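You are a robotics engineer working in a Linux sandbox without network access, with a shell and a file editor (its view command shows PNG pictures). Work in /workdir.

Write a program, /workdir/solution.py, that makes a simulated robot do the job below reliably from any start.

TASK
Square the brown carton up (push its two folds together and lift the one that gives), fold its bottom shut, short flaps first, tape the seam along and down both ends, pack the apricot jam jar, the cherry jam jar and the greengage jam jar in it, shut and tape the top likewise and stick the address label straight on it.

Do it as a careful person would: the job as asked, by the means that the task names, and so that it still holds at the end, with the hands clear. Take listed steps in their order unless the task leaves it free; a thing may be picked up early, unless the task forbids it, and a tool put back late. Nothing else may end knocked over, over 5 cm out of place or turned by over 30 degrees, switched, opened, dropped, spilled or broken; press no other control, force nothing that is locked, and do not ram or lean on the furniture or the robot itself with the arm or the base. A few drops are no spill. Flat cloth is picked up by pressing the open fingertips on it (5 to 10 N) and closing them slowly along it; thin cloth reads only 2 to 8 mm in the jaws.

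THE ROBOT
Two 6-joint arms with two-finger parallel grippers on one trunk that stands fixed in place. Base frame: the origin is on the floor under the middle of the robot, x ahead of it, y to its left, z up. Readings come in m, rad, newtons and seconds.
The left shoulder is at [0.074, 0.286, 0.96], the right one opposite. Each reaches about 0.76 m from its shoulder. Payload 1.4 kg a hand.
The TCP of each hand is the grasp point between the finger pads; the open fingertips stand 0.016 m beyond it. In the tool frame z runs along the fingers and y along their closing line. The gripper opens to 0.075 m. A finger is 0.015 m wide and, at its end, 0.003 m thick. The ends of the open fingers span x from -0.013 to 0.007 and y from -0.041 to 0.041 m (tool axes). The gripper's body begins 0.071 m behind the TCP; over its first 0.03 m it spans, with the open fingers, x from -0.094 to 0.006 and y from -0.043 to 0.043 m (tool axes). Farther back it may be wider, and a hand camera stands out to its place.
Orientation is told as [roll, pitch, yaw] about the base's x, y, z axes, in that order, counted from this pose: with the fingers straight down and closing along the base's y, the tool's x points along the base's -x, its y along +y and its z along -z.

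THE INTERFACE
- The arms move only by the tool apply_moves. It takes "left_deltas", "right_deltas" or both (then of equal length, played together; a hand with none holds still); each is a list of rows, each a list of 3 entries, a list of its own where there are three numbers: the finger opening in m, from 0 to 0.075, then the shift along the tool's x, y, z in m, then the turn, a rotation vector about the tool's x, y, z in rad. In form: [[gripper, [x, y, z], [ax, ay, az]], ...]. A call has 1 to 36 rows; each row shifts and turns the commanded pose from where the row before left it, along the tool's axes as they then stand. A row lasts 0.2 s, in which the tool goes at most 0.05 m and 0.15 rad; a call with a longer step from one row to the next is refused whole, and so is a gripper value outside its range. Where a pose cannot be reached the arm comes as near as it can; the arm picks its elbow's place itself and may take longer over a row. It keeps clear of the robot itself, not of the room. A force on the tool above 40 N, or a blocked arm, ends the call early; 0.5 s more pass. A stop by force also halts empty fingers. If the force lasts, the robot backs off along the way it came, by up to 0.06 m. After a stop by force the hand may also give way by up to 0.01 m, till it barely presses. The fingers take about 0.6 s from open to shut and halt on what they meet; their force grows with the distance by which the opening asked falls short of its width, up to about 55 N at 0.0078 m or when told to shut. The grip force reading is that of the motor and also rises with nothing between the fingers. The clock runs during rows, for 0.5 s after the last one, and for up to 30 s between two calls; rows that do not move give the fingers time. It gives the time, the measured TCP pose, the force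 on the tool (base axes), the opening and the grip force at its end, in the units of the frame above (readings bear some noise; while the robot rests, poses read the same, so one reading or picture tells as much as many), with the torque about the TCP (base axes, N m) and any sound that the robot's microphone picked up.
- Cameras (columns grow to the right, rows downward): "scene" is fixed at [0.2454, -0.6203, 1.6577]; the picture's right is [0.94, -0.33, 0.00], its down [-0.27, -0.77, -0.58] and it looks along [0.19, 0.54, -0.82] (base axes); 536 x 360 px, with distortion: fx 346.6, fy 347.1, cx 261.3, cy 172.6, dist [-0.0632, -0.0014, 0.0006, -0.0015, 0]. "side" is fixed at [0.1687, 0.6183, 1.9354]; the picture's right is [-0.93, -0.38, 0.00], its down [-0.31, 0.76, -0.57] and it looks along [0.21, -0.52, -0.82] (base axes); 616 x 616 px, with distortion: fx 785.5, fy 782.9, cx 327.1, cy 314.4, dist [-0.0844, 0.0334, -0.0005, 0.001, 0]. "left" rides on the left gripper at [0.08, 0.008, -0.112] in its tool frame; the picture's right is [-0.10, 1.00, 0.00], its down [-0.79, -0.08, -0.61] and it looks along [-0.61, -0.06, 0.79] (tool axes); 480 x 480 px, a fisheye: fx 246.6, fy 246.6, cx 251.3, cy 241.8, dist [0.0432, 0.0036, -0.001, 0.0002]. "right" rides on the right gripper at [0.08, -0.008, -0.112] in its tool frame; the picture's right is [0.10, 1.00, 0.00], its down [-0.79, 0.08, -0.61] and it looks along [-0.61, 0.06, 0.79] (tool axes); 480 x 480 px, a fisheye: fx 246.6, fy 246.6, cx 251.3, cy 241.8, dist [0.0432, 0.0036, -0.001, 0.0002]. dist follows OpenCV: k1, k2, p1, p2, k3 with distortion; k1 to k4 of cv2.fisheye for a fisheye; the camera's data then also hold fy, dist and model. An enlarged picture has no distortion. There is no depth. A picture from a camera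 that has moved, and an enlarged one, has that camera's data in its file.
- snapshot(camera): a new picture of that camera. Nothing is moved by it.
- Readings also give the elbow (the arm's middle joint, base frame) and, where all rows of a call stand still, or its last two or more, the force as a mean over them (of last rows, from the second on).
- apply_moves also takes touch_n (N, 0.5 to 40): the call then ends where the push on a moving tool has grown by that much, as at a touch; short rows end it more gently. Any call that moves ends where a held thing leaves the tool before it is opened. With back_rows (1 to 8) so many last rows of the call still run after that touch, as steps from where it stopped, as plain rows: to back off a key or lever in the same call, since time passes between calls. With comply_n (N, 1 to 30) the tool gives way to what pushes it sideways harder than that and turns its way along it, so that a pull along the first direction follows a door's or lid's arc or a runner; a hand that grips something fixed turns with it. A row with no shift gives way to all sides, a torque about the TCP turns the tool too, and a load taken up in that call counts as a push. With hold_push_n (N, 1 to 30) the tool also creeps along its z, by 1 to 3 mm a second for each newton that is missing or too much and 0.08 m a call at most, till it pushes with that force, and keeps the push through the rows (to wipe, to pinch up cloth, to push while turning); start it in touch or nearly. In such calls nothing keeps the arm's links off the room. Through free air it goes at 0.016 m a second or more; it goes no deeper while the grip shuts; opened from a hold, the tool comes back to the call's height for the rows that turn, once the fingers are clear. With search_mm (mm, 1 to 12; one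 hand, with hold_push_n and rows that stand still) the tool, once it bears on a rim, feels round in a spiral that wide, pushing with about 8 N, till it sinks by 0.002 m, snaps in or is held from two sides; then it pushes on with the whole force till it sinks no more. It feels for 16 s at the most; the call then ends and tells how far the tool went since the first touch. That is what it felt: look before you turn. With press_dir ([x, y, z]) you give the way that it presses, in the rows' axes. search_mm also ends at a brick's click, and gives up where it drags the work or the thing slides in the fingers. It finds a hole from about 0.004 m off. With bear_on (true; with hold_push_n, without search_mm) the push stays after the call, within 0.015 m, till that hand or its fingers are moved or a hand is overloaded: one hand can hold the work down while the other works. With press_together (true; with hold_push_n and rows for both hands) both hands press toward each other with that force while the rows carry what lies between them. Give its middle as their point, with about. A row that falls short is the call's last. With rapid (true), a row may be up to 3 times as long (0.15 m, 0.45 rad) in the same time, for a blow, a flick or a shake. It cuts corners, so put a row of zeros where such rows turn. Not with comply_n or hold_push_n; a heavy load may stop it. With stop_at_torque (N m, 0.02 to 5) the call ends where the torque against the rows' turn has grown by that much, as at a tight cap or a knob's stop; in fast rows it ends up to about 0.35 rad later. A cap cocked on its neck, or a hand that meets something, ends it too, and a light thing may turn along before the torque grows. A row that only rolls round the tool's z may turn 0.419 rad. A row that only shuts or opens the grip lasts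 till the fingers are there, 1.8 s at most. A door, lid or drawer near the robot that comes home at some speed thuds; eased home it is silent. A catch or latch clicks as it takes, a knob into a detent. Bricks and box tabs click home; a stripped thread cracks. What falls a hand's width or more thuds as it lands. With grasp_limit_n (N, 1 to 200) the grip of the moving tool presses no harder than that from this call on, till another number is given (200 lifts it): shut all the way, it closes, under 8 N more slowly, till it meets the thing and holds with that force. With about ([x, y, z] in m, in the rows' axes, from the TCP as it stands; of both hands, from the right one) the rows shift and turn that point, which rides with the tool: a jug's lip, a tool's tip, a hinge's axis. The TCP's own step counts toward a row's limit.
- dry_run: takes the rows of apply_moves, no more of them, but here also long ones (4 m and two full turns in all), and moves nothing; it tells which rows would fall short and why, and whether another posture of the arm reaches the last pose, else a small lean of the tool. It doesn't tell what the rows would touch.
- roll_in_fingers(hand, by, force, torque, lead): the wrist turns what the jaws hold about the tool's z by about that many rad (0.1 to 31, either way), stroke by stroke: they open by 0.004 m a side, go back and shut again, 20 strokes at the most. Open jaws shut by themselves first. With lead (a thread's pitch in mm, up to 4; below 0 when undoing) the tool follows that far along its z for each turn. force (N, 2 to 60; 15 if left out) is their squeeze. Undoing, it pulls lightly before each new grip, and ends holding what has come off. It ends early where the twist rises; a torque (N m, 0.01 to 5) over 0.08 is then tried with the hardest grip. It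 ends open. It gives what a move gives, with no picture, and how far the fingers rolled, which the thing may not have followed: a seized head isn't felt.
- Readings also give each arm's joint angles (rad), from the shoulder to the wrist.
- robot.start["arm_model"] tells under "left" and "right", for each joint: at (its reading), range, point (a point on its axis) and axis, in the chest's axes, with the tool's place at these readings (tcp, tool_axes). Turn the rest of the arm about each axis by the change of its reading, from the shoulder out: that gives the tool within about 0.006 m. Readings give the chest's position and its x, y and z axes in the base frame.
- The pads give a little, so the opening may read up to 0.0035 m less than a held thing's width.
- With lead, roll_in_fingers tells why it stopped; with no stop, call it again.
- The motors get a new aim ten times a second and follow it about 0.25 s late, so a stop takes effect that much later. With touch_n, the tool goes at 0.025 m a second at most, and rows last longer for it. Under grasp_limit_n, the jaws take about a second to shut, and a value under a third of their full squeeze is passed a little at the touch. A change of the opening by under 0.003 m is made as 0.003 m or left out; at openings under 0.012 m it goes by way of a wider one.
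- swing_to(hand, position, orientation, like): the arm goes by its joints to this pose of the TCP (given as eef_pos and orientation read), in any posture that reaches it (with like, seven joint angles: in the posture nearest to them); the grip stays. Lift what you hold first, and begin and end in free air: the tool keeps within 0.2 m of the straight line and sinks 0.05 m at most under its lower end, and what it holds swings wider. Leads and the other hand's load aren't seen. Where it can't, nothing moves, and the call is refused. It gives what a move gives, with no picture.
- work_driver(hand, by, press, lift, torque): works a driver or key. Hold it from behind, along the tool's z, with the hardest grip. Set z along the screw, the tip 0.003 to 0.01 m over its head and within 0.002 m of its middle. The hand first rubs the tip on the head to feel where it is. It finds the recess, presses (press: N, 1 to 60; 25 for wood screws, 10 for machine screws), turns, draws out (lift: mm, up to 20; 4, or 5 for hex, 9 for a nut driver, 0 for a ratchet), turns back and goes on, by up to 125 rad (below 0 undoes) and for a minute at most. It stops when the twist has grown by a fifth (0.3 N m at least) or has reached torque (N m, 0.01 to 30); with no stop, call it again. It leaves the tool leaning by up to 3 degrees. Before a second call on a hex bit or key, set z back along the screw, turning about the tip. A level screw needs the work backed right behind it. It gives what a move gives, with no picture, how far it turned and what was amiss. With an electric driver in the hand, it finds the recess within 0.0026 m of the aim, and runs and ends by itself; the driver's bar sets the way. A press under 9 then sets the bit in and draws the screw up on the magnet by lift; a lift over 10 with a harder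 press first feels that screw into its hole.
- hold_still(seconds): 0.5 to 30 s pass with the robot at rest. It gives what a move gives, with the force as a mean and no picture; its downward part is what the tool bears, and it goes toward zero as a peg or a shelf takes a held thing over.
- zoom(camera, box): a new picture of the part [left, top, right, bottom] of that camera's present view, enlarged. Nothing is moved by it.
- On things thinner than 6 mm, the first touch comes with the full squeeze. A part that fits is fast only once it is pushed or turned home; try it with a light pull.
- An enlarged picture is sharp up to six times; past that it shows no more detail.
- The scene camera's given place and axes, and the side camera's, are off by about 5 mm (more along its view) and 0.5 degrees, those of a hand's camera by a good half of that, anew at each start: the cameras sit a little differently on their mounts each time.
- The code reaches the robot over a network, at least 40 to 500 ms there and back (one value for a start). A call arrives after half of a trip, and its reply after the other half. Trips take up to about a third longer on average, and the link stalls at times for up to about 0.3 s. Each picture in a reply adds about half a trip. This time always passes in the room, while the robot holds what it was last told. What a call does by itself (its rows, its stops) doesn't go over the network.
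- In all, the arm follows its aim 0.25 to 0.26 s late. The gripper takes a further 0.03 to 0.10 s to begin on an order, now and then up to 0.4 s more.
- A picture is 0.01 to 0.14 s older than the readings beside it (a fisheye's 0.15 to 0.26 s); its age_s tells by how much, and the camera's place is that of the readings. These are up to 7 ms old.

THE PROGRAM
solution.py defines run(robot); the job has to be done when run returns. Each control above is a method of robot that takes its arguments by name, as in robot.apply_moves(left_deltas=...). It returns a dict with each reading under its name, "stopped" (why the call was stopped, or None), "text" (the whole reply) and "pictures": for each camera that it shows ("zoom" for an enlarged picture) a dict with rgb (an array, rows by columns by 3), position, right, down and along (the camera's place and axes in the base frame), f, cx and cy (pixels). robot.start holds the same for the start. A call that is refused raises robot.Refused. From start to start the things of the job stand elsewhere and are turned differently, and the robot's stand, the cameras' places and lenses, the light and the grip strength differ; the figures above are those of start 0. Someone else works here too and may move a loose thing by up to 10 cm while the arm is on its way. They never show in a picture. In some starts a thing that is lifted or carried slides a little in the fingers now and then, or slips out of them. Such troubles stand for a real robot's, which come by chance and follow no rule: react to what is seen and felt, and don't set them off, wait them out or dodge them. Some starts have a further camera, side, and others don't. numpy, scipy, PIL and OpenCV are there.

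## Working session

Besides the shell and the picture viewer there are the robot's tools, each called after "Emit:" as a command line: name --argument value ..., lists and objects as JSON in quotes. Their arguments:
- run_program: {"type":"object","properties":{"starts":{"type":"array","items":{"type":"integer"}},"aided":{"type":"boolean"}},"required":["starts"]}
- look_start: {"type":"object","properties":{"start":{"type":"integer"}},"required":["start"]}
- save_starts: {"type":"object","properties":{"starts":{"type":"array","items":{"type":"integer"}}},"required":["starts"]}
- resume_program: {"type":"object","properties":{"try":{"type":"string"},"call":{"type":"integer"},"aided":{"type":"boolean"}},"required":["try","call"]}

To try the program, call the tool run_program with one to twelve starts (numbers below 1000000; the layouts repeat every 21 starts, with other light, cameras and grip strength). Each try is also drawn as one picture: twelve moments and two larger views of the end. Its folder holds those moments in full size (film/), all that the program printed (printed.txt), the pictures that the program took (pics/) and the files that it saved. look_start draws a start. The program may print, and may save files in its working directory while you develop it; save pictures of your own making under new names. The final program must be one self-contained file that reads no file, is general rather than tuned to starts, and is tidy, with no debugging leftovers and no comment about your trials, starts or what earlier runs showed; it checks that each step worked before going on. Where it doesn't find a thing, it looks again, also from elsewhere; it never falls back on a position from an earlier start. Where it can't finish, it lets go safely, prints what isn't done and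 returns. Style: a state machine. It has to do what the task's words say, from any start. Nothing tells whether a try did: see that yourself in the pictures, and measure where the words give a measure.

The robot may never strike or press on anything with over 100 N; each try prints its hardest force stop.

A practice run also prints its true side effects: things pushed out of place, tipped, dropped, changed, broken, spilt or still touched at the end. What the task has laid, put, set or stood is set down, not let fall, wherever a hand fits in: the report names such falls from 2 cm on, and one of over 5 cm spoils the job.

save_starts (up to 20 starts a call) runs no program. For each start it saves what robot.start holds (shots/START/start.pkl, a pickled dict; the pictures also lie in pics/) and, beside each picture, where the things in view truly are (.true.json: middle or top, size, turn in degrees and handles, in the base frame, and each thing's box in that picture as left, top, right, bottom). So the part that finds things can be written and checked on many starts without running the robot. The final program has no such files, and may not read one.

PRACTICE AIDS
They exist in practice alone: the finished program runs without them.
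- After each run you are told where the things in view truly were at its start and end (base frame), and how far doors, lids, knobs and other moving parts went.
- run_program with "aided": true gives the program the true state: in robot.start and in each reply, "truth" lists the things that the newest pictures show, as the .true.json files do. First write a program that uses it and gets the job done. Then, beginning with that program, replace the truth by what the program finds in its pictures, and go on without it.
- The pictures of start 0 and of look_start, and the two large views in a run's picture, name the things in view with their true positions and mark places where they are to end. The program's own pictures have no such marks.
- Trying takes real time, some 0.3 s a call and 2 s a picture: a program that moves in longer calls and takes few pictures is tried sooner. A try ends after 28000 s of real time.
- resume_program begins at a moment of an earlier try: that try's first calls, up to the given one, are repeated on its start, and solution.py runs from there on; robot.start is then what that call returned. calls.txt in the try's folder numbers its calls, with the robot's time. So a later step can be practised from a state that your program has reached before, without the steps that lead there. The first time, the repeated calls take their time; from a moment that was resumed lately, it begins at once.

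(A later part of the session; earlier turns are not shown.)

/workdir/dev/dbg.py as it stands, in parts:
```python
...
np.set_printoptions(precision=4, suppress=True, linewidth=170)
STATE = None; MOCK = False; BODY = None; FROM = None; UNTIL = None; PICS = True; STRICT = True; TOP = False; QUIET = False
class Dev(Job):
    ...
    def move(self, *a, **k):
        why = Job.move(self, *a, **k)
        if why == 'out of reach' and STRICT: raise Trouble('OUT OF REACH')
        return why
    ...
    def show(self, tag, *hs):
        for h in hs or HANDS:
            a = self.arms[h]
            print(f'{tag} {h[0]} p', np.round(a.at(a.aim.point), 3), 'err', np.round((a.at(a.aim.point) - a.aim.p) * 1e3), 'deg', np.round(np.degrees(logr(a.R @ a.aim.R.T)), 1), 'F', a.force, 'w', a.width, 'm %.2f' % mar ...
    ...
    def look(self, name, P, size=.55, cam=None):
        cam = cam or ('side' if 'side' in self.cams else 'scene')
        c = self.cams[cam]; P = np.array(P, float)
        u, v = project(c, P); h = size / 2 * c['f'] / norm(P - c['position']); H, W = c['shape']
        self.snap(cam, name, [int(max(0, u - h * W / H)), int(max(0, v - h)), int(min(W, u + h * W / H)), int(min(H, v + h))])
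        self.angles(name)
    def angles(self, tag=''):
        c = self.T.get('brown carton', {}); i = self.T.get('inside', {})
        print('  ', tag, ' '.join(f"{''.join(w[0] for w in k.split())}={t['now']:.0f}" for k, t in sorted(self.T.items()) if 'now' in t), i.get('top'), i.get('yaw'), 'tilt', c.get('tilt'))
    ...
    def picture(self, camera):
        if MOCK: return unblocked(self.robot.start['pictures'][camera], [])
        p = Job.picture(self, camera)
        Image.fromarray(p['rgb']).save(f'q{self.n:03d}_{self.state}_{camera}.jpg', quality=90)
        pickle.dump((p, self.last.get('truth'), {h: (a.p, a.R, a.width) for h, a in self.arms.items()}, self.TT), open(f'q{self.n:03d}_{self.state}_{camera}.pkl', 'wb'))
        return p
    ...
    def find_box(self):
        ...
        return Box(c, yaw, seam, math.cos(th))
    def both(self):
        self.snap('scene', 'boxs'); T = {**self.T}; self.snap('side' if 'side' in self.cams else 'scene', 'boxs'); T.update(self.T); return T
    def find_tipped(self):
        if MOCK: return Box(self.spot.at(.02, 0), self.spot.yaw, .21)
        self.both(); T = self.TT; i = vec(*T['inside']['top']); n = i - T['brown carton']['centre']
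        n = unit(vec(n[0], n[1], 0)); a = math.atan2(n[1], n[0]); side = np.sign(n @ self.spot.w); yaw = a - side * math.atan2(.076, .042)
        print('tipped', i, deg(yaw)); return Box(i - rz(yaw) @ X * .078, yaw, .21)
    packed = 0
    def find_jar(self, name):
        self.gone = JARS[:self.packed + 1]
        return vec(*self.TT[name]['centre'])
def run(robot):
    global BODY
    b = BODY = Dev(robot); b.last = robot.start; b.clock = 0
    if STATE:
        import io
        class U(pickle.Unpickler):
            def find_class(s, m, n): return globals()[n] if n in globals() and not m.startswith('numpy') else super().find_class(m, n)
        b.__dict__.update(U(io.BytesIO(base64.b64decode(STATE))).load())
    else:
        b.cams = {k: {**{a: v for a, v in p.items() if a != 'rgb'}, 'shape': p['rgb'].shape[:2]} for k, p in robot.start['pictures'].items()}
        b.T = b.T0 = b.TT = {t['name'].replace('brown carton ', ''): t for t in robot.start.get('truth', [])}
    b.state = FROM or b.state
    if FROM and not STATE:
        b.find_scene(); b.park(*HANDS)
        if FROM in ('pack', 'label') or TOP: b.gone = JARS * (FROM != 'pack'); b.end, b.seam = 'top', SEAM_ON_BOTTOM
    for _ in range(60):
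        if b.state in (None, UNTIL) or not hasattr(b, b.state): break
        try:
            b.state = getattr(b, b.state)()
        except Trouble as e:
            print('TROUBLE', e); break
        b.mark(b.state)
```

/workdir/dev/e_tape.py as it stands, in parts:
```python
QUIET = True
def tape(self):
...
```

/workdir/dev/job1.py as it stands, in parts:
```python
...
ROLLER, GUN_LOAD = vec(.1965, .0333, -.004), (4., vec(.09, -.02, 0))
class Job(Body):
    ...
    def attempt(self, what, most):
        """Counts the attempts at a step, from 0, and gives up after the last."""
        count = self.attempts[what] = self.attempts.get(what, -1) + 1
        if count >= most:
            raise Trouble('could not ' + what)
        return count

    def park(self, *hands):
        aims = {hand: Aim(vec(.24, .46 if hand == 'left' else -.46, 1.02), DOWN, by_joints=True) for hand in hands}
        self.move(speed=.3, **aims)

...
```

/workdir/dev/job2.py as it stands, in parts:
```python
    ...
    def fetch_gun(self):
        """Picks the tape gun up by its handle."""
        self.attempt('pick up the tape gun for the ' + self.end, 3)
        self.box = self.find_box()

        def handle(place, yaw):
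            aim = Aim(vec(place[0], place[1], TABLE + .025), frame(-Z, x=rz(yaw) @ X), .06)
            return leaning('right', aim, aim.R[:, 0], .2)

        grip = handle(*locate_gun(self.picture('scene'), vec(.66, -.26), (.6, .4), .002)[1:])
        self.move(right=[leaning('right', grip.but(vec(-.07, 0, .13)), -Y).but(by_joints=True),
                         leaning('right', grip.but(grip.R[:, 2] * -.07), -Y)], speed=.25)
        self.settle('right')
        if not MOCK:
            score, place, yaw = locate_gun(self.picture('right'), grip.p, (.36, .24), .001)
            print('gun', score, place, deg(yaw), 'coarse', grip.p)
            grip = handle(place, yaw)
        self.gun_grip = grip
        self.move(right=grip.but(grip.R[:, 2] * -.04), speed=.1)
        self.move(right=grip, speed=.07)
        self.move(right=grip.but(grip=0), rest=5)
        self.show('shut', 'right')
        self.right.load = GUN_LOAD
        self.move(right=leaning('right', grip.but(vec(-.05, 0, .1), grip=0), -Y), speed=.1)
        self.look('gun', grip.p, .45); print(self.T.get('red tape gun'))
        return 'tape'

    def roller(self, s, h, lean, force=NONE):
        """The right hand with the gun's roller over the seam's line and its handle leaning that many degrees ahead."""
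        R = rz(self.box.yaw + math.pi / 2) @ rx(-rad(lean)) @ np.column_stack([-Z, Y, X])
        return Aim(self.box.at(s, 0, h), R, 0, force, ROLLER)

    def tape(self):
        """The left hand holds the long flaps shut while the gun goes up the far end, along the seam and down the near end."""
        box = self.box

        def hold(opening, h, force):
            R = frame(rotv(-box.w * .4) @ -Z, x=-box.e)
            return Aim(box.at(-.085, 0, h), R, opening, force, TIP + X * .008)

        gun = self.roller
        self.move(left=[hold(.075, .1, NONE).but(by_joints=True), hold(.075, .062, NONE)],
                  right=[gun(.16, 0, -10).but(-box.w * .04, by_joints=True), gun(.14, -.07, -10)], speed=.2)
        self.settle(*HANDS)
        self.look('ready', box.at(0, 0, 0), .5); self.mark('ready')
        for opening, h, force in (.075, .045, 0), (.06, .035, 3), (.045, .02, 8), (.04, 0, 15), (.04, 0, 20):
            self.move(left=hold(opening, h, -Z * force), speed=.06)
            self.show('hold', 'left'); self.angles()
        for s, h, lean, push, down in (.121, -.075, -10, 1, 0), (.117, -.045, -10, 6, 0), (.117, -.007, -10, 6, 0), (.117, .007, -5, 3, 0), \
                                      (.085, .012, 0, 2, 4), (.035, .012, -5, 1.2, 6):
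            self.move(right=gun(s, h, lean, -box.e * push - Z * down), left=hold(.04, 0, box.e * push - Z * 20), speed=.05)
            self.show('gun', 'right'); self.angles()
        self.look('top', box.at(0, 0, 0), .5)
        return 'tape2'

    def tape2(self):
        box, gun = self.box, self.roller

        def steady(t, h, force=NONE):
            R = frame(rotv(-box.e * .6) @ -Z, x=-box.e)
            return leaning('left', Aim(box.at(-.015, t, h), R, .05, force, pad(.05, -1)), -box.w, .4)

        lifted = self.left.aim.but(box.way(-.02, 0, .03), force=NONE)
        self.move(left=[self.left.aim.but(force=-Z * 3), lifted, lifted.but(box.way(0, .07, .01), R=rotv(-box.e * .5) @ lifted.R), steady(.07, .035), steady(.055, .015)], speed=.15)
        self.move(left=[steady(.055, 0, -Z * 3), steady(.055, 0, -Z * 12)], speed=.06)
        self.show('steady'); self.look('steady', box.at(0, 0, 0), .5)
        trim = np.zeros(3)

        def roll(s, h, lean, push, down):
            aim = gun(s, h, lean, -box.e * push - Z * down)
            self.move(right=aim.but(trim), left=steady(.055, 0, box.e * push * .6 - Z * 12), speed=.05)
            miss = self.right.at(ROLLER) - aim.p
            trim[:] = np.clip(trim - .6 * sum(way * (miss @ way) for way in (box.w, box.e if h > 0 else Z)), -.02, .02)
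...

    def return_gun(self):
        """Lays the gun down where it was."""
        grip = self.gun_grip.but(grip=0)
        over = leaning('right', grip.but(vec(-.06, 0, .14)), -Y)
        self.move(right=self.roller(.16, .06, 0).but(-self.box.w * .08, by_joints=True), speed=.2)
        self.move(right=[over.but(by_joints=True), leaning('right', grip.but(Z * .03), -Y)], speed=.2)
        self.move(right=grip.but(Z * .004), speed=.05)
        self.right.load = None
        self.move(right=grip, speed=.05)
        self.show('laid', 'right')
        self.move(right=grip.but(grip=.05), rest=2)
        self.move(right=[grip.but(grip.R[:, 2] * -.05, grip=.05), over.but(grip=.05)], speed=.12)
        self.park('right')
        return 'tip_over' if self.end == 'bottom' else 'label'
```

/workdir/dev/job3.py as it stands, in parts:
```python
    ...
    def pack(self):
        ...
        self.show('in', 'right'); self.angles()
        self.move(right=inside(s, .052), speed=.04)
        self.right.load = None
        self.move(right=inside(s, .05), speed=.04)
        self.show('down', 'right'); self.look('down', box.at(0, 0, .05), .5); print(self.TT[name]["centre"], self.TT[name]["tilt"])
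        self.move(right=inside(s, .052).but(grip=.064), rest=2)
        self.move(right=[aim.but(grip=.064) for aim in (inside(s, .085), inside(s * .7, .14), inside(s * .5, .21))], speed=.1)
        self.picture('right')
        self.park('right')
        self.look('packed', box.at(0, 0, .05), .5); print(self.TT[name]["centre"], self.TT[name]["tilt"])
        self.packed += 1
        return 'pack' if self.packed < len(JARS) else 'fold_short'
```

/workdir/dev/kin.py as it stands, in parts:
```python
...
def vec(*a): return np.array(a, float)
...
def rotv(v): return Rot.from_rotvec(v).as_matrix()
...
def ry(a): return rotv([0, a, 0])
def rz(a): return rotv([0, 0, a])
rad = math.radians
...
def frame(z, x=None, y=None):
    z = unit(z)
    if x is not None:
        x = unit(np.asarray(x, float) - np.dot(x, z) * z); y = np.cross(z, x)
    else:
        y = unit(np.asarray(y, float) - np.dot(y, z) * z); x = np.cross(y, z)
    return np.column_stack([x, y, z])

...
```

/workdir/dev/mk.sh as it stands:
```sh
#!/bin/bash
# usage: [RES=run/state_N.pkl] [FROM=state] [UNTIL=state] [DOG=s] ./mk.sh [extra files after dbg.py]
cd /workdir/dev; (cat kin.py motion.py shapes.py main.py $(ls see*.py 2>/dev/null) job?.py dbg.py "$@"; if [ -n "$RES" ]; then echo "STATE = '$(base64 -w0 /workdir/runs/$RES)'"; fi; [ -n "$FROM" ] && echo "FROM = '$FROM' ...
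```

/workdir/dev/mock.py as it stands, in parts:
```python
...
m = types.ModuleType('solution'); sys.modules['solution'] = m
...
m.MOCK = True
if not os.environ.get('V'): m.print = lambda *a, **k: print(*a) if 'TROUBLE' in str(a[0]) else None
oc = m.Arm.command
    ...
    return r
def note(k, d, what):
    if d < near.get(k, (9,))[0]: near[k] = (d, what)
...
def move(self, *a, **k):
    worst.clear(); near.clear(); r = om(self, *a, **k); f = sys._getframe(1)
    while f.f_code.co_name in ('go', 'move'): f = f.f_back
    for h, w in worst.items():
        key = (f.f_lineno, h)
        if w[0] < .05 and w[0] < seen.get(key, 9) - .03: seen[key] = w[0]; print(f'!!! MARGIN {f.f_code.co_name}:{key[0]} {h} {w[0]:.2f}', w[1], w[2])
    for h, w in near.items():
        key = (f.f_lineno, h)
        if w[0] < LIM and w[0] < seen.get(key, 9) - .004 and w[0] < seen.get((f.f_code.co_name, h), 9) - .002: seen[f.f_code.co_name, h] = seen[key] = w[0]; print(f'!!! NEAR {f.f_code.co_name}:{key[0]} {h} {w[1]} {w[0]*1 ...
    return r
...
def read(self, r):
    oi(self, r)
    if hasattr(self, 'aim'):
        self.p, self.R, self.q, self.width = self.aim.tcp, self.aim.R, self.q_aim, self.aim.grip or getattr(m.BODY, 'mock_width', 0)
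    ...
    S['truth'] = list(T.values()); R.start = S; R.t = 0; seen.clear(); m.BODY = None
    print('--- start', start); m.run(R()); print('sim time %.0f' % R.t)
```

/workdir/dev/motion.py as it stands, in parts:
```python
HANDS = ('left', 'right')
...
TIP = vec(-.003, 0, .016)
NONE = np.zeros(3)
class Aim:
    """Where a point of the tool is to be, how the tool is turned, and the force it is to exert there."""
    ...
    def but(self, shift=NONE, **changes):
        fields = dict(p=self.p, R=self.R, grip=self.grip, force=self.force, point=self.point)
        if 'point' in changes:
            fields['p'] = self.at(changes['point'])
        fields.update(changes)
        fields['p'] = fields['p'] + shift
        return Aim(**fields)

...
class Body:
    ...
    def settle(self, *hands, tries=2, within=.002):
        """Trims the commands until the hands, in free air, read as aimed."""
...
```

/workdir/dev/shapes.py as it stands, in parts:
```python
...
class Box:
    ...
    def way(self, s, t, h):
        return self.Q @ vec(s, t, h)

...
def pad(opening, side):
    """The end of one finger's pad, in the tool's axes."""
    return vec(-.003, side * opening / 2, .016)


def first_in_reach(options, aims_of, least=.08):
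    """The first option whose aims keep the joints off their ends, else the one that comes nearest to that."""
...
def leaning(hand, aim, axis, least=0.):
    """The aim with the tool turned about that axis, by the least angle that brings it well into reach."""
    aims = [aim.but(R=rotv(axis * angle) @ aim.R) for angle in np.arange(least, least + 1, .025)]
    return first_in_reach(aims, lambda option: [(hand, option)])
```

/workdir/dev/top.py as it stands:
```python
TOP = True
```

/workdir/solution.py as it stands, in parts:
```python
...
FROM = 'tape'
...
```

View /tmp/m.png

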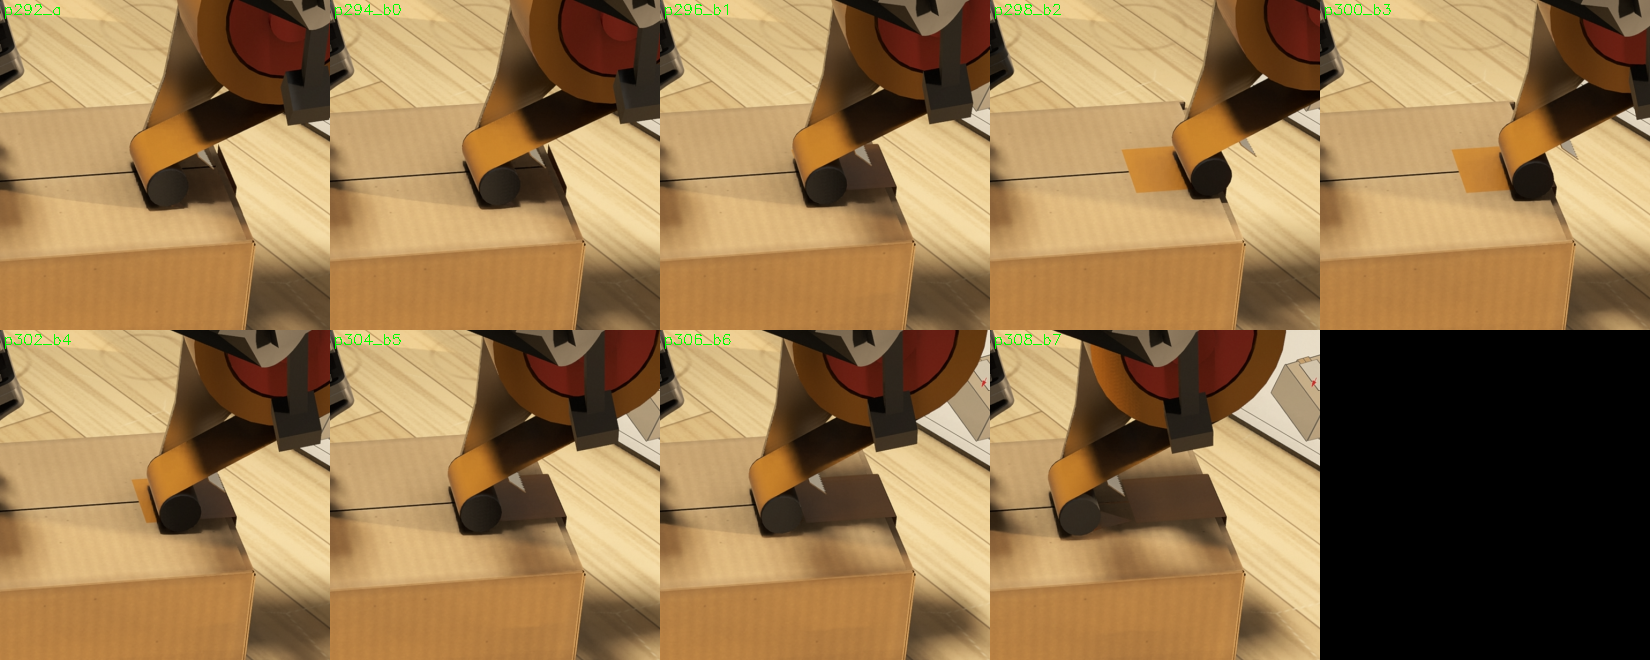

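```bash
cd /workdir/dev
python3 - <<'E'
s=open('job2.py').read()
i=s.index("    def tape(self):"); j=s.index("    def return_gun")
s=s[:i]+'''    def tape(self):
        """The left hand holds the long flaps shut while the gun goes up the far end, along the seam and down the near end."""
        box, gun, trim = self.box, self.roller, np.zeros(3)

        def hold(opening, h, down):
            R = frame(rotv(-box.w * .4) @ -Z, x=-box.e)
            return Aim(box.at(-.085, -.005 * (h > .02), h), R, opening, -Z * down, TIP + X * .008)

        def steady(t, h, down=0):
            R = frame(rotv(-box.e * .6) @ -Z, x=-box.e)
            return leaning('left', Aim(box.at(-.015, t, h), R, .05, -Z * down, pad(.05, -1)), -box.w, .4)

        def roll(s, h, lean, push, down):
            aim = gun(s, h, lean, -box.e * push - Z * down)
            self.move(right=aim.but(trim), left=held.but(force=held.force + box.e * push * .7), speed=.05)
            miss = self.right.at(ROLLER) - aim.p
            free = [box.w] + [box.e] * (down > 6) + [Z] * (push < 0)
            trim[:] = np.clip(sum(way * ((trim - .6 * miss) @ way) for way in free), -.02, .02)
            at = box.Q.T @ (self.right.at(ROLLER) - box.at(0, 0))
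            print(f'roll {s:.3f} {h:.3f} {lean} {push} {down} at', np.round(at * 1e3), 'true', self.true_roller(), 'F', np.round(box.Q.T @ self.right.force, 1), self.heard)
            return at

        held = hold(.04, 0, 20)
        for step in [hold(.075, .027, 4)], [hold(.06, .018, 8), hold(.04, .008, 14), held]:
            self.move(left=step, speed=.05)
            self.show('hold', 'left'); self.angles()
        for h, push in (-.077, 1), (-.068, 5), (-.058, 7), (-.036, 7), (-.016, 6):
            wall = roll(.117 + .004 * (push < 2), h, -10, push, 0)[0]
        for h in np.arange(-.007, .03, .005):
            if roll(.117, h, -5, 3.2, 0)[0] < wall - .009:
                break
        for s, lean, push in (.1, 0, 0), (.085, 0, 1.2), (.06, 0, 1.2), (.035, -3, 1.2):
            roll(s, .012, lean, push, 9)
        self.look('top', box.at(0, 0, 0), .4)
        lifted = held.but(box.way(-.02, 0, .03), force=NONE)
        self.move(left=[held.but(force=-Z * 3), lifted, lifted.but(box.way(0, .07, .01), R=rotv(-box.e * .5) @ lifted.R),
                        steady(.07, .035), steady(.055, .015)], speed=.15)
        held = steady(.055, 0, 14)
        self.move(left=[steady(.055, 0, 3), held], speed=.06)
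        self.show('steady'); self.angles()
        for step in (.005, .012, 8, 1.2, 9), (-.025, .012, 20, 1.2, 9), (-.05, .012, 36, 1.2, 9), (-.075, .012, 54, 1.2, 9), (-.094, .012, 54, 1.2, 7):
            level = roll(*step)[2]
        for s in np.arange(-.106, -.15, -.007):
            if roll(s, .004, 54, 2, 3)[2] < level - .012:
                break
        for h, push in (-.012, -4), (-.03, -6), (-.058, -6):
            roll(-.117, h, 54, push, 1.2)
        for lean in 42, 32, 22:
            roll(-.117, -.058, lean, -2, 0)
            if 'snap' in self.heard:
                break
        self.move(right=[gun(-.135, -.05, 28), gun(-.14, .04, 15), gun(-.1, .06, 0).but(-box.w * .05)],
                  left=[steady(.055, 0, 8), steady(.06, .02), steady(.09, .05).but(box.e * -.03)], speed=.12)
        print('left the carton', self.heard)
        self.move(right=gun(.16, .06, 0).but(-box.w * .08, by_joints=True), left=self.peering(), speed=.2)
        self.picture('left')
        self.park('left')
        return 'return_gun'

'''+s[j:]
s=s.replace("""        self.move(right=self.roller(.16, .06, 0).but(-self.box.w * .08, by_joints=True), speed=.2)
        self.move(right=[over""","""        self.move(right=[over""")
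s=s.replace("""        self.park('right')
        return 'tip_over' if""","""        self.far_wall()
        self.park('right')
        return 'tip_over' if""")
s=s.replace("""        self.look('gun', grip.p, .45); print(self.T.get('red tape gun'))
        return 'tape'
""","""        return 'aim_gun'

    def peering(self):
        \"\"\"The left hand with its camera over the seam's line, looking at the carton from the near end.\"\"\"
        box = self.box
        aim = Aim(box.at(-.075, 0, .125), frame(-Z, x=-box.e), .075, by_joints=True)
        return leaning('left', aim, -box.w, .65).but(by_joints=True)

    def aim_gun(self):
        \"\"\"Brings the gun to the far end and the left hand over the near one.\"\"\"
        box, gun = self.box, self.roller
        self.move(left=self.peering(), right=[gun(.16, .04, -10).but(-box.w * .04, by_joints=True), gun(.135, .03, -10)], speed=.2)
        self.settle(*HANDS)
        self.picture('left'); print('roller read', np.round(box.Q.T @ (self.right.at(ROLLER) - box.at(0, 0)) * 1e3), 'true', self.true_roller())
        R = frame(rotv(-box.w * .4) @ -Z, x=-box.e)
        self.move(left=Aim(box.at(-.085, -.005, .062), R, .075, point=TIP + X * .008), right=gun(.14, -.07, -10), speed=.15)
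        self.settle(*HANDS)
        return 'tape'
""")
open('job2.py','w').write(s)

s=open('job3.py').read()
s+='''
    def pinching(self, centre, yaw, tilt, grip=0, back=0.):
        """The left hand at the near end of a label that lies there, tilted about the label's short side."""
        Q = rz(yaw)
        R = Q @ ry(tilt) @ rz(self.slant) @ frame(X, y=-Z)
        return Aim(centre + Q @ vec(-.042, -.015 * self.slant, 0) - R[:, 2] * back, R, grip, point=TIP)

    def label(self):
        """Pinches the label where it stands out over the feeder and lifts it off."""
        self.attempt('pick up the label', 4)
        box = self.box = self.find_box()
        centre, yaw = self.find_label()

        def poses(option):
            self.slant, tilt = option
            return [('left', aim) for aim in (self.pinching(centre, yaw, tilt), self.pinching(centre, yaw, tilt, back=.04),
                                              self.pinching(box.at(0, .028, .006), box.yaw, .55))]

        self.slant, tilt = first_in_reach([(slant, tilt) for tilt in (.55, .7, .85, 1.) for slant in (-.3, -.5, -.7, .3)], poses, .12)
        print('slant', self.slant, tilt)
        ready = self.pinching(centre, yaw, tilt, .04, .04)
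        self.move(left=[self.pinching(centre + Z * .1, yaw, tilt + .1, .075, .01).but(by_joints=True)], speed=.25)
        self.picture('left')
        self.move(left=[ready.but(Z * .03), ready], speed=.12)
        self.settle('left')
        self.picture('left')
        self.move(left=self.pinching(centre, yaw, tilt, .04), speed=.06)
        self.move(left=self.pinching(centre, yaw, tilt), rest=4)
        self.show('shut', 'left'); self.look('pinch', centre, .3)
        self.move(left=[self.pinching(centre + Z * .02, yaw, tilt, back=.015), self.pinching(centre + Z * .15, yaw, .3)], speed=.1)
        self.picture('left')
        return 'stick'

    def stick(self):
        """Lays the label on the carton from its free end; the right hand pins it and then rubs it down."""
        box = self.box

        def laying(s, h, tilt, grip=0, back=0.):
            return self.pinching(box.at(s, .028, h), box.yaw, tilt, grip, back)

        def rub(s, h, down=0, t=0.):
            return leaning('right', Aim(box.at(s, .028 + t, h), frame(-Z, x=-box.w), 0, -Z * down, TIP), -box.w, .2)

        self.move(left=laying(.04, .09, .15).but(by_joints=True), speed=.18)
        self.settle('left')
        self.picture('left'); self.look('carry', box.at(0, 0, .03), .4); print(self.TT['address label'])
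        self.move(left=[laying(.03, .05, .2), laying(.015, .025, .4), laying(0, .01, .55)],
                  right=[rub(.04, .15, t=-.08).but(by_joints=True)], speed=.1)
        self.settle('left')
        self.show('laid', 'left'); self.picture('left'); self.look('laid', box.at(0, 0, 0), .3); print(self.TT['address label'])
        self.move(right=[rub(.035, .06), rub(.035, .02)], speed=.12)
        self.settle('right')
        self.move(right=[rub(.035, 0, 2), rub(.035, 0, 8)], speed=.05)
        self.move(right=rub(.01, 0, 8), speed=.05)
        self.show('pinned'); self.look('pinned', box.at(0, 0, 0), .3); print(self.TT['address label'])
        self.move(left=laying(0, .014, .55, .014), rest=2)
        self.move(left=[laying(-.03, .014, .55, .014), laying(-.04, .02, .55, .014, .05)], speed=.06)
        self.look('free', box.at(0, 0, 0), .3); print(self.TT['address label'])
        self.park('left')
        self.move(right=[rub(-.02, 0, 8), rub(-.055, 0, 8)], speed=.05)
        self.move(right=[rub(-.055, .02), rub(0, .02), rub(0, 0, 8), rub(.055, 0, 8), rub(.055, .03)], speed=.06)
        self.move(right=rub(0, .1, t=-.08), speed=.15)
        self.picture('right')
        self.park('right')
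        self.look('done', box.at(0, 0, 0), .3); print(self.TT['address label'])
        return None
'''
open('job3.py','w').write(s)
s=open('dbg.py').read()
s=s.replace("    packed = 0\n",'''    def find_label(self):
        t = self.TT['address label']; return vec(*t['centre']), rad(t['yaw'] + 90)
    def true_roller(self):
        t = self.T.get('red tape gun')
        if not t or MOCK: return None
        c, h = vec(*t['centre']), vec(*t['handles'][0]); R = self.right.R
        return np.round(self.box.Q.T @ (c - self.right.at(vec(.055, -.017, 0))) * 1e3), np.round(self.box.Q.T @ (h - self.right.at(vec(-.038, 0, 0))) * 1e3)
    def far_wall(self):
        box = self.box
        aim = leaning('right', Aim(box.at(.21, -.07, .05), frame(-Z, x=box.w + box.e * .3), .075), -box.w, .3)
        self.move(right=[leaning('right', aim.but(vec(-.02, -.06, .03)), -box.w).but(by_joints=True), aim], speed=.2)
        self.picture('right')
        self.move(right=leaning('right', aim.but(vec(-.04, -.1, .06)), -box.w), speed=.2)
    packed = 0
''')
s=s.replace("QUIET = False","QUIET = True")
s=s.replace("if FROM in ('pack', 'label') or TOP","if FROM in ('pack', 'label', 'stick') or TOP")
open('dbg.py','w').write(s)
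E
FROM=fetch_gun ./mk.sh top.py; timeout 300 python3 mock.py 0 11 5 10; FROM=label ./mk.sh top.py; timeout 500 python3 mock.py $(seq 0 19) 2>&1 | cut -c1-150
```

```text
ok
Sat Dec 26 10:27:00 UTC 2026
--- start 0
!!! NEAR tape:741 ('left', 'LEAD')  -7mm
!!! NEAR roll:731 ('left', 'LEAD')  -6mm
!!! NEAR roll:731 ('right', '~carton') blade 5mm
!!! MARGIN roll:731 right 0.05 [ 1.38  0.49  2.56 -1.49  1.91 -0.94] [0.23  0.122 0.927]
!!! NEAR roll:731 ('right', '~carton') blade -1mm
!!! NEAR roll:731 ('right', '~carton') blade -5mm
!!! NEAR roll:731 ('right', '~carton') blade -10mm
!!! NEAR tape:768 ('right', '~carton') blade -3mm
!!! NEAR return_gun:781 ('right', '~table') roll 4mm
!!! MARGIN far_wall:1071 right -0.19 [ 0.43  0.7   2.02 -0.66  2.46  2.25] [ 0.597 -0.176  0.893]
!!! NEAR far_wall:1071 ('right', '~carton') camera 4mm
!!! MARGIN far_wall:1073 right -0.13 [ 0.39  0.65  2.1  -0.77  2.44  2.19] [ 0.589 -0.195  0.904]
!!! NEAR label:925 ('left', 'label feeder') finger 6mm
!!! NEAR stick:948 ('arms',) Lbody-Rbody(+7) 3mm
!!! NEAR stick:948 ('GUARD',)  -14mm
!!! NEAR stick:950 ('GUARD',)  -42mm
!!! NEAR stick:951 ('arms',) Lfinger-Rbody(+7) -15mm
!!! NEAR stick:953 ('arms',) Lfinger-Rbody(+7) -24mm
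!!! NEAR park:472 ('GUARD',)  -14mm
sim time 167
--- start 11
!!! NEAR tape:741 ('left', 'LEAD')  -7mm
!!! NEAR roll:731 ('left', 'LEAD')  -6mm
!!! NEAR roll:731 ('right', '~carton') blade 5mm
!!! MARGIN roll:731 right 0.05 [ 1.38  0.49  2.56 -1.49  1.91 -0.94] [0.23  0.122 0.927]
!!! NEAR roll:731 ('right', '~carton') blade -1mm
!!! NEAR roll:731 ('right', '~carton') blade -5mm
!!! NEAR roll:731 ('right', '~carton') blade -10mm
!!! NEAR tape:768 ('right', '~carton') blade -3mm
!!! NEAR return_gun:781 ('right', '~table') roll 5mm
!!! MARGIN far_wall:1071 right -0.19 [ 0.43  0.7   2.02 -0.66  2.46  2.25] [ 0.597 -0.176  0.893]
!!! NEAR far_wall:1071 ('right', '~carton') camera -17mm
!!! MARGIN far_wall:1073 right -0.13 [ 0.39  0.65  2.1  -0.77  2.44  2.19] [ 0.589 -0.195  0.904]
!!! NEAR label:925 ('left', 'label feeder') finger 4mm
!!! NEAR stick:948 ('arms',) Lbody-Rbody(+7) -3mm
!!! NEAR stick:948 ('GUARD',)  -14mm
!!! NEAR stick:950 ('GUARD',)  -37mm
!!! NEAR stick:951 ('arms',) Lbody-Rbody(+7) -18mm
!!! NEAR stick:953 ('arms',) Lfinger-Rbody(+7) -22mm
!!! NEAR park:472 ('GUARD',)  -3mm
sim time 167
--- start 5
!!! NEAR tape:741 ('left', 'LEAD')  -4mm
!!! NEAR roll:731 ('left', 'LEAD')  -3mm
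!!! NEAR roll:731 ('right', '~carton') blade 5mm
!!! NEAR roll:731 ('right', '~carton') blade -1mm
!!! NEAR roll:731 ('right', '~carton') blade -5mm
!!! NEAR roll:731 ('right', '~carton') blade -10mm
!!! NEAR tape:768 ('right', '~carton') blade -3mm
!!! NEAR return_gun:781 ('right', '~table') roll 3mm
!!! MARGIN far_wall:1071 right -0.23 [ 0.48  0.72  1.96 -0.6   2.51  2.29] [ 0.597 -0.153  0.893]
!!! NEAR far_wall:1071 ('right', '~carton') camera -26mm
!!! MARGIN far_wall:1073 right -0.16 [ 0.44  0.67  2.06 -0.72  2.49  2.22] [ 0.589 -0.172  0.904]
!!! NEAR label:925 ('left', 'label feeder') finger 6mm
!!! NEAR stick:948 ('arms',) Lbody-Rmotor(+7) -51mm
!!! NEAR stick:948 ('GUARD',)  -51mm
!!! NEAR stick:950 ('GUARD',)  -58mm
!!! NEAR stick:950 ('right', '~carton') body 7mm
!!! NEAR stick:951 ('right', '~carton') body -3mm
!!! NEAR stick:954 ('arms',) Lbody-Rwrist(+7) -55mm
!!! NEAR stick:954 ('GUARD',)  -64mm
!!! NEAR park:472 ('arms',) Lfinger-Rmotor(+7) -33mm
!!! NEAR park:472 ('GUARD',)  -28mm
!!! MARGIN stick:957 right -0.05 [1.06 1.41 0.24 1.5  2.37 0.01] [0.405 0.068 0.854]
!!! MARGIN stick:958 right -0.08 [1.07 1.39 0.24 1.54 2.43 0.03] [0.406 0.067 0.873]
sim time 171
--- start 10
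!!! NEAR fetch_gun:692 ('right', '~table') roll 6mm
!!! NEAR tape:741 ('left', 'LEAD')  -10mm
!!! NEAR roll:731 ('left', 'LEAD')  -10mm
!!! NEAR roll:731 ('right', '~carton') blade 5mm
!!! NEAR roll:731 ('right', '~carton') blade -1mm
!!! NEAR roll:731 ('right', '~carton') blade -5mm
!!! NEAR roll:731 ('right', '~carton') blade -10mm
!!! NEAR tape:768 ('right', '~carton') blade -3mm
!!! NEAR return_gun:781 ('right', '~table') roll 1mm
!!! MARGIN far_wall:1071 right -0.17 [ 0.4   0.77  1.88 -0.61  2.44  2.23] [ 0.628 -0.176  0.893]
!!! NEAR far_wall:1071 ('right', '~carton') camera -22mm
!!! MARGIN far_wall:1073 right -0.11 [ 0.36  0.72  1.96 -0.71  2.42  2.17] [ 0.62  -0.195  0.904]
!!! NEAR label:925 ('left', 'label feeder') finger 6mm
!!! NEAR stick:948 ('arms',) Lbody-Rmotor(+7) -32mm
!!! NEAR stick:948 ('GUARD',)  -42mm
!!! NEAR stick:950 ('arms',) Lbody-Rmotor(+7) -37mm
!!! NEAR stick:950 ('GUARD',)  -46mm
!!! NEAR stick:951 ('arms',) Lbody-Rmotor(+7) -48mm
!!! NEAR stick:951 ('GUARD',)  -52mm
!!! NEAR stick:954 ('arms',) Lbody-Rmotor(+7) -52mm
!!! NEAR park:472 ('arms',) Lfinger-Rwrist(+7) -16mm
!!! NEAR park:472 ('GUARD',)  -48mm
!!! MARGIN stick:957 right 0.04 [ 1.03  1.34  0.51  1.27  2.6  -0.03] [0.434 0.046 0.851]
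!!! MARGIN stick:958 right 0.03 [ 1.04  1.34  0.47  1.32  2.63 -0.02] [0.434 0.046 0.865]
sim time 167
ok
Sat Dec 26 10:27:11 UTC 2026
--- start 0
!!! NEAR label:925 ('left', 'label feeder') finger 6mm
!!! NEAR stick:948 ('arms',) Lbody-Rbody(+7) 3mm
!!! NEAR stick:948 ('GUARD',)  -14mm
!!! NEAR stick:950 ('GUARD',)  -42mm
!!! NEAR stick:951 ('arms',) Lfinger-Rbody(+7) -15mm
!!! NEAR stick:953 ('arms',) Lfinger-Rbody(+7) -24mm
!!! NEAR park:472 ('GUARD',)  -14mm
sim time 51
--- start 1
!!! NEAR label:925 ('left', 'label feeder') finger 5mm
!!! MARGIN stick:948 right 0.03 [ 0.96  1.3   0.47  1.17  2.74 -0.21] [0.48  0.03  0.901]
!!! NEAR stick:948 ('arms',) Lbody-Rmotor(+7) -50mm
!!! NEAR stick:948 ('GUARD',)  -51mm
!!! NEAR stick:950 ('right', '~carton') body -3mm
!!! MARGIN stick:951 right 0.02 [ 1.01  1.43  0.43  1.2   2.74 -0.1 ] [0.458 0.042 0.849]
!!! NEAR stick:951 ('arms',) Lbody-Rmotor(+7) -53mm
!!! NEAR stick:954 ('GUARD',)  -64mm
!!! NEAR park:472 ('arms',) Lfinger-Rmotor(+7) -33mm
!!! NEAR park:472 ('GUARD',)  -29mm
!!! MARGIN stick:957 right -0.09 [1.06 1.41 0.24 1.51 2.37 0.02] [0.405 0.073 0.854]
!!! MARGIN stick:958 right -0.11 [1.07 1.39 0.24 1.54 2.43 0.04] [0.406 0.072 0.873]
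sim time 53
--- start 2
!!! NEAR label:925 ('left', 'label feeder') finger 6mm
!!! NEAR stick:948 ('arms',) Lbody-Rmotor(+7) -32mm
!!! NEAR stick:948 ('GUARD',)  -43mm
!!! NEAR stick:950 ('arms',) Lbody-Rmotor(+7) -37mm
!!! NEAR stick:950 ('GUARD',)  -55mm
!!! NEAR stick:951 ('arms',) Lbody-Rmotor(+7) -48mm
!!! NEAR stick:951 ('GUARD',)  -60mm
!!! NEAR stick:954 ('arms',) Lbody-Rmotor(+7) -52mm
!!! NEAR park:472 ('arms',) Lfinger-Rwrist(+7) -17mm
!!! NEAR park:472 ('GUARD',)  -39mm
!!! MARGIN stick:957 right 0.01 [ 1.04  1.36  0.41  1.37  2.5  -0.01] [0.421 0.054 0.853]
!!! NEAR stick:957 ('right', '~carton') body 6mm
!!! MARGIN stick:958 right -0.00 [1.05 1.42 0.24 1.48 2.53 0.  ] [0.421 0.054 0.866]
sim time 53
--- start 3
!!! NEAR label:924 ('left', 'TRUNK')  4mm
!!! NEAR label:925 ('left', 'label feeder') finger 6mm
!!! NEAR stick:948 ('arms',) Lbody-Rbody(+7) 3mm
!!! NEAR stick:948 ('GUARD',)  -14mm
!!! NEAR stick:950 ('GUARD',)  -42mm
!!! NEAR stick:951 ('arms',) Lfinger-Rbody(+7) -15mm
!!! NEAR stick:953 ('arms',) Lfinger-Rbody(+7) -24mm
!!! NEAR park:472 ('GUARD',)  -14mm
sim time 51
--- start 4
!!! NEAR label:925 ('left', 'label feeder') finger 6mm
!!! NEAR stick:948 ('arms',) Lbody-Rbody(+7) 3mm
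!!! NEAR stick:948 ('GUARD',)  -14mm
!!! NEAR stick:950 ('GUARD',)  -42mm
!!! NEAR stick:951 ('arms',) Lfinger-Rbody(+7) -15mm
!!! NEAR stick:953 ('arms',) Lfinger-Rbody(+7) -24mm
!!! NEAR park:472 ('GUARD',)  -14mm
sim time 51
--- start 5
!!! NEAR label:925 ('left', 'label feeder') finger 6mm
!!! NEAR stick:948 ('arms',) Lbody-Rmotor(+7) -51mm
!!! NEAR stick:948 ('GUARD',)  -51mm
!!! NEAR stick:950 ('GUARD',)  -58mm
!!! NEAR stick:950 ('right', '~carton') body 7mm
!!! NEAR stick:951 ('right', '~carton') body -3mm
!!! NEAR stick:954 ('arms',) Lbody-Rwrist(+7) -55mm
!!! NEAR stick:954 ('GUARD',)  -64mm
!!! NEAR park:472 ('arms',) Lfinger-Rmotor(+7) -33mm
!!! NEAR park:472 ('GUARD',)  -28mm
!!! MARGIN stick:957 right -0.05 [1.06 1.41 0.24 1.5  2.37 0.01] [0.405 0.068 0.854]
!!! MARGIN stick:958 right -0.08 [1.07 1.39 0.24 1.54 2.43 0.03] [0.406 0.067 0.873]
sim time 54
--- start 6
!!! NEAR label:925 ('left', 'label feeder') finger 4mm
!!! NEAR stick:948 ('arms',) Lbody-Rbody(+7) -3mm
!!! NEAR stick:948 ('GUARD',)  -14mm
!!! NEAR stick:950 ('GUARD',)  -37mm
!!! NEAR stick:951 ('arms',) Lbody-Rbody(+7) -18mm
!!! NEAR stick:953 ('arms',) Lfinger-Rbody(+7) -22mm
!!! NEAR park:472 ('GUARD',)  -3mm
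sim time 51
--- start 7
!!! NEAR label:921 ('left', 'TRUNK')  1mm
!!! NEAR stick:948 ('arms',) Lbody-Rbody(+7) -3mm
!!! NEAR stick:948 ('GUARD',)  -14mm
!!! NEAR stick:950 ('GUARD',)  -37mm
!!! NEAR stick:951 ('arms',) Lbody-Rbody(+7) -18mm
!!! NEAR stick:953 ('arms',) Lfinger-Rbody(+7) -22mm
!!! NEAR park:472 ('GUARD',)  -3mm
sim time 52
--- start 8
!!! MARGIN park:472 left 0.02 [0.38 0.17 1.45 1.52 1.56 0.37] [0.307 0.182 1.027]
!!! MARGIN label:927 left 0.02 [-0.98  0.66  1.54  1.52  0.34 -0.5 ] [0.354 0.466 0.97 ]
!!! NEAR stick:948 ('arms',) Lbody-Rbody(+7) -3mm
!!! NEAR stick:948 ('GUARD',)  -27mm
!!! NEAR stick:950 ('arms',) Lfinger-Rbody(+7) -8mm
!!! NEAR stick:950 ('GUARD',)  -56mm
!!! NEAR stick:951 ('arms',) Lfinger-Rbody(+7) -24mm
!!! NEAR stick:953 ('arms',) Lfinger-Rbody(+7) -31mm
!!! NEAR park:472 ('GUARD',)  -25mm
sim time 52
--- start 9
!!! NEAR label:925 ('left', 'label feeder') finger 6mm
!!! NEAR stick:948 ('arms',) Lbody-Rbody(+7) 3mm
!!! NEAR stick:948 ('GUARD',)  -14mm
!!! NEAR stick:950 ('GUARD',)  -42mm
!!! NEAR stick:951 ('arms',) Lfinger-Rbody(+7) -15mm
!!! NEAR stick:953 ('arms',) Lfinger-Rbody(+7) -24mm
!!! NEAR park:472 ('GUARD',)  -14mm
sim time 49
--- start 10
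!!! NEAR label:925 ('left', 'label feeder') finger 6mm
!!! NEAR stick:948 ('arms',) Lbody-Rmotor(+7) -32mm
!!! NEAR stick:948 ('GUARD',)  -42mm
!!! NEAR stick:950 ('arms',) Lbody-Rmotor(+7) -37mm
!!! NEAR stick:950 ('GUARD',)  -46mm
!!! NEAR stick:951 ('arms',) Lbody-Rmotor(+7) -48mm
!!! NEAR stick:951 ('GUARD',)  -52mm
!!! NEAR stick:954 ('arms',) Lbody-Rmotor(+7) -52mm
!!! NEAR park:472 ('arms',) Lfinger-Rwrist(+7) -16mm
!!! NEAR park:472 ('GUARD',)  -48mm
!!! MARGIN stick:957 right 0.04 [ 1.03  1.34  0.51  1.27  2.6  -0.03] [0.434 0.046 0.851]
!!! MARGIN stick:958 right 0.03 [ 1.04  1.34  0.47  1.32  2.63 -0.02] [0.434 0.046 0.865]
sim time 49
--- start 11
!!! NEAR label:925 ('left', 'label feeder') finger 4mm
!!! NEAR stick:948 ('arms',) Lbody-Rbody(+7) -3mm
!!! NEAR stick:948 ('GUARD',)  -14mm
!!! NEAR stick:950 ('GUARD',)  -37mm
!!! NEAR stick:951 ('arms',) Lbody-Rbody(+7) -18mm
!!! NEAR stick:953 ('arms',) Lfinger-Rbody(+7) -22mm
!!! NEAR park:472 ('GUARD',)  -3mm
sim time 50
--- start 12
!!! NEAR label:925 ('left', 'label feeder') finger 6mm
!!! NEAR stick:948 ('arms',) Lbody-Rbody(+7) 3mm
!!! NEAR stick:948 ('GUARD',)  -14mm
!!! NEAR stick:950 ('GUARD',)  -42mm
!!! NEAR stick:951 ('arms',) Lfinger-Rbody(+7) -15mm
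!!! NEAR stick:953 ('arms',) Lfinger-Rbody(+7) -24mm
!!! NEAR park:472 ('GUARD',)  -14mm
sim time 50
--- start 13
!!! NEAR label:925 ('left', 'label feeder') finger 5mm
!!! NEAR stick:948 ('arms',) Lbody-Rbody(+7) 3mm
!!! NEAR stick:948 ('GUARD',)  -14mm
!!! NEAR stick:950 ('GUARD',)  -42mm
!!! NEAR stick:951 ('arms',) Lfinger-Rbody(+7) -15mm
!!! NEAR stick:953 ('arms',) Lfinger-Rbody(+7) -24mm
!!! NEAR park:472 ('GUARD',)  -14mm
sim time 50
--- start 14
!!! NEAR label:925 ('left', 'label feeder') finger 2mm
!!! NEAR stick:948 ('arms',) Lbody-Rbody(+7) -6mm
!!! NEAR stick:950 ('GUARD',)  -23mm
!!! NEAR stick:951 ('arms',) Lbody-Rbody(+7) -20mm
!!! NEAR stick:953 ('arms',) Lfinger-Rbody(+7) -23mm
!!! NEAR park:472 ('GUARD',)  -6mm
sim time 50
--- start 15
!!! NEAR label:921 ('left', 'TRUNK')  -0mm
!!! NEAR label:925 ('left', 'label feeder') finger 3mm
!!! MARGIN label:927 left -0.00 [-1.11  0.41  2.07  1.54  0.36 -0.71] [0.27  0.395 0.969]
!!! NEAR stick:948 ('arms',) Lbody-Rbody(+7) -6mm
!!! NEAR stick:950 ('GUARD',)  -23mm
!!! NEAR stick:951 ('arms',) Lbody-Rbody(+7) -20mm
!!! NEAR stick:953 ('arms',) Lfinger-Rbody(+7) -23mm
!!! NEAR park:472 ('GUARD',)  -6mm
sim time 52
--- start 16
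!!! NEAR label:925 ('left', 'label feeder') finger 3mm
!!! NEAR stick:948 ('arms',) Lbody-Rbody(+7) -6mm
!!! NEAR stick:950 ('GUARD',)  -23mm
!!! NEAR stick:951 ('arms',) Lbody-Rbody(+7) -20mm
!!! NEAR stick:953 ('arms',) Lfinger-Rbody(+7) -23mm
!!! NEAR park:472 ('GUARD',)  -6mm
sim time 49
--- start 17
!!! NEAR label:924 ('left', 'TRUNK')  7mm
!!! NEAR label:925 ('left', 'label feeder') finger 6mm
!!! NEAR stick:948 ('arms',) Lbody-Rbody(+7) 3mm
!!! NEAR stick:948 ('GUARD',)  -14mm
!!! NEAR stick:950 ('GUARD',)  -42mm
!!! NEAR stick:951 ('arms',) Lfinger-Rbody(+7) -15mm
!!! NEAR stick:953 ('arms',) Lfinger-Rbody(+7) -24mm
!!! NEAR park:472 ('GUARD',)  -14mm
sim time 52
--- start 18
!!! NEAR label:924 ('left', 'label feeder') finger 7mm
!!! NEAR label:925 ('left', 'label feeder') finger 4mm
!!! MARGIN label:927 left -0.04 [-0.21 -0.6   3.1  -0.67  1.07  1.64] [0.339 0.238 0.969]
!!! MARGIN stick:941 left 0.02 [-0.18 -0.51  3.03 -0.69  1.04  1.63] [0.35  0.228 0.979]
!!! NEAR stick:948 ('arms',) Lbody-Rbody(+7) -6mm
!!! NEAR stick:950 ('GUARD',)  -23mm
!!! NEAR stick:951 ('arms',) Lbody-Rbody(+7) -20mm
!!! NEAR stick:953 ('arms',) Lfinger-Rbody(+7) -23mm
!!! NEAR park:472 ('GUARD',)  -6mm
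sim time 53
--- start 19
!!! NEAR label:925 ('left', 'label feeder') finger 3mm
!!! NEAR label:927 ('left', 'TRUNK')  5mm
!!! NEAR stick:948 ('arms',) Lbody-Rbody(+7) -6mm
!!! NEAR stick:950 ('GUARD',)  -23mm
!!! NEAR stick:951 ('arms',) Lbody-Rbody(+7) -20mm
!!! NEAR stick:953 ('arms',) Lfinger-Rbody(+7) -23mm
!!! NEAR park:472 ('GUARD',)  -6mm
sim time 51
```

```bash
cd /workdir/dev; python3 - <<'E'
s=open('job3.py').read()
s=s.replace("0, -Z * down, TIP), -box.w, .2)","0, -Z * down, TIP), box.e, .55)")
s=s.replace("self.pinching(centre + Z * .15, yaw, .3)], speed=.1)","self.pinching(centre + vec(.02, -.02, .14), yaw, tilt)], speed=.1)")
s=s.replace("laying(.04, .09, .15).but(by_joints=True)","laying(.04, .105, .15).but(by_joints=True)")
s=s.replace("        self.park('left')\n        self.move(right=[rub(-.02","        self.move(left=laying(-.04, .1, .55, .014, .05).but(box.w * .05), speed=.15)\n        self.park('left')\n        self.move(right=[rub(-.02")
open('job3.py','w').write(s)
s=open('dbg.py').read()
s=s.replace("Aim(box.at(.21, -.07, .05), frame(-Z, x=box.w + box.e * .3), .075), -box.w, .3)","Aim(box.at(.235, -.07, .03), frame(-Z, x=box.w), .075), -box.w, .3)")
open('dbg.py','w').write(s)
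s=open('mock.py').read()
s=s.replace("""print(f'!!! MARGIN {f.f_code.co_name}:{key[0]} {h} {w[0]:.2f}', w[1], w[2])""","""report((f.f_code.co_name, key[0], 'MARGIN', h), w[0], f'{w[0]:.2f} {w[1]} {w[2]}')""")
s=s.replace("""print(f'!!! NEAR {f.f_code.co_name}:{key[0]} {h} {w[1]} {w[0]*1e3:.0f}mm')""","""report((f.f_code.co_name, 0, *h), w[0], f'{w[1]} {w[0]*1e3:.0f}mm line {key[0]}')""")
s=s.replace("def note(k","""REP = {}
def report(key, value, text):
    old = REP.setdefault(key, [9, '', set()]); old[2].add(start)
    if value < old[0]: old[:2] = value, f'{text} (start {start})'
def note(k""")
s=s.replace("print('--- start', start); m.run(R()); print('sim time %.0f' % R.t)","""m.run(R())
print('sim time %.0f' % R.t)
for k, v in REP.items(): print(*k, v[1], 'n=%d' % len(v[2]))""")
s=s.replace("print(*a) if 'TROUBLE' in str(a[0])","print(start, *a) if 'TROUBLE' in str(a[0])")
open('mock.py','w').write(s)
E
FROM=return_gun; FROM=fetch_gun ./mk.sh top.py; timeout 500 python3 mock.py $(seq 0 19) 2>&1 | cut -c1-150
```

```text
ok
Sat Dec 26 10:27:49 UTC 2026
sim time 163
tape 0 left LEAD  -10mm line 741 (start 10) n=20
roll 0 left LEAD  -10mm line 731 (start 10) n=20
roll 0 right ~carton blade -10mm line 731 (start 0) n=20
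roll 731 MARGIN right 0.05 [ 1.38  0.49  2.56 -1.49  1.91 -0.94] [0.23  0.122 0.927] (start 0) n=15
tape 0 right ~carton blade -3mm line 768 (start 1) n=20
return_gun 0 right ~table roll 1mm line 781 (start 10) n=20
label 0 left label feeder finger 2mm line 925 (start 14) n=18
far_wall 0 right ~carton camera -4mm line 1072 (start 1) n=15
fetch_gun 0 right ~table roll 6mm line 692 (start 10) n=2
label 0 left TRUNK  -0mm line 921 (start 15) n=4
park 472 MARGIN left 0.02 [0.38 0.17 1.45 1.52 1.56 0.37] [0.307 0.182 1.027] (start 8) n=1
fetch_gun 0 right ~carton body -20mm line 688 (start 19) n=2
return_gun 0 right ~carton body -18mm line 781 (start 19) n=2
```

```bash
cd /workdir/dev; sed -i 's/box.at(.235, -.07, .03)/box.at(.24, -.07, .05)/' dbg.py; RES=085_start11/state_284.pkl FROM=tape DOG=600 ./mk.sh
```

```text
ok
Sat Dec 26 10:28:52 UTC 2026
```

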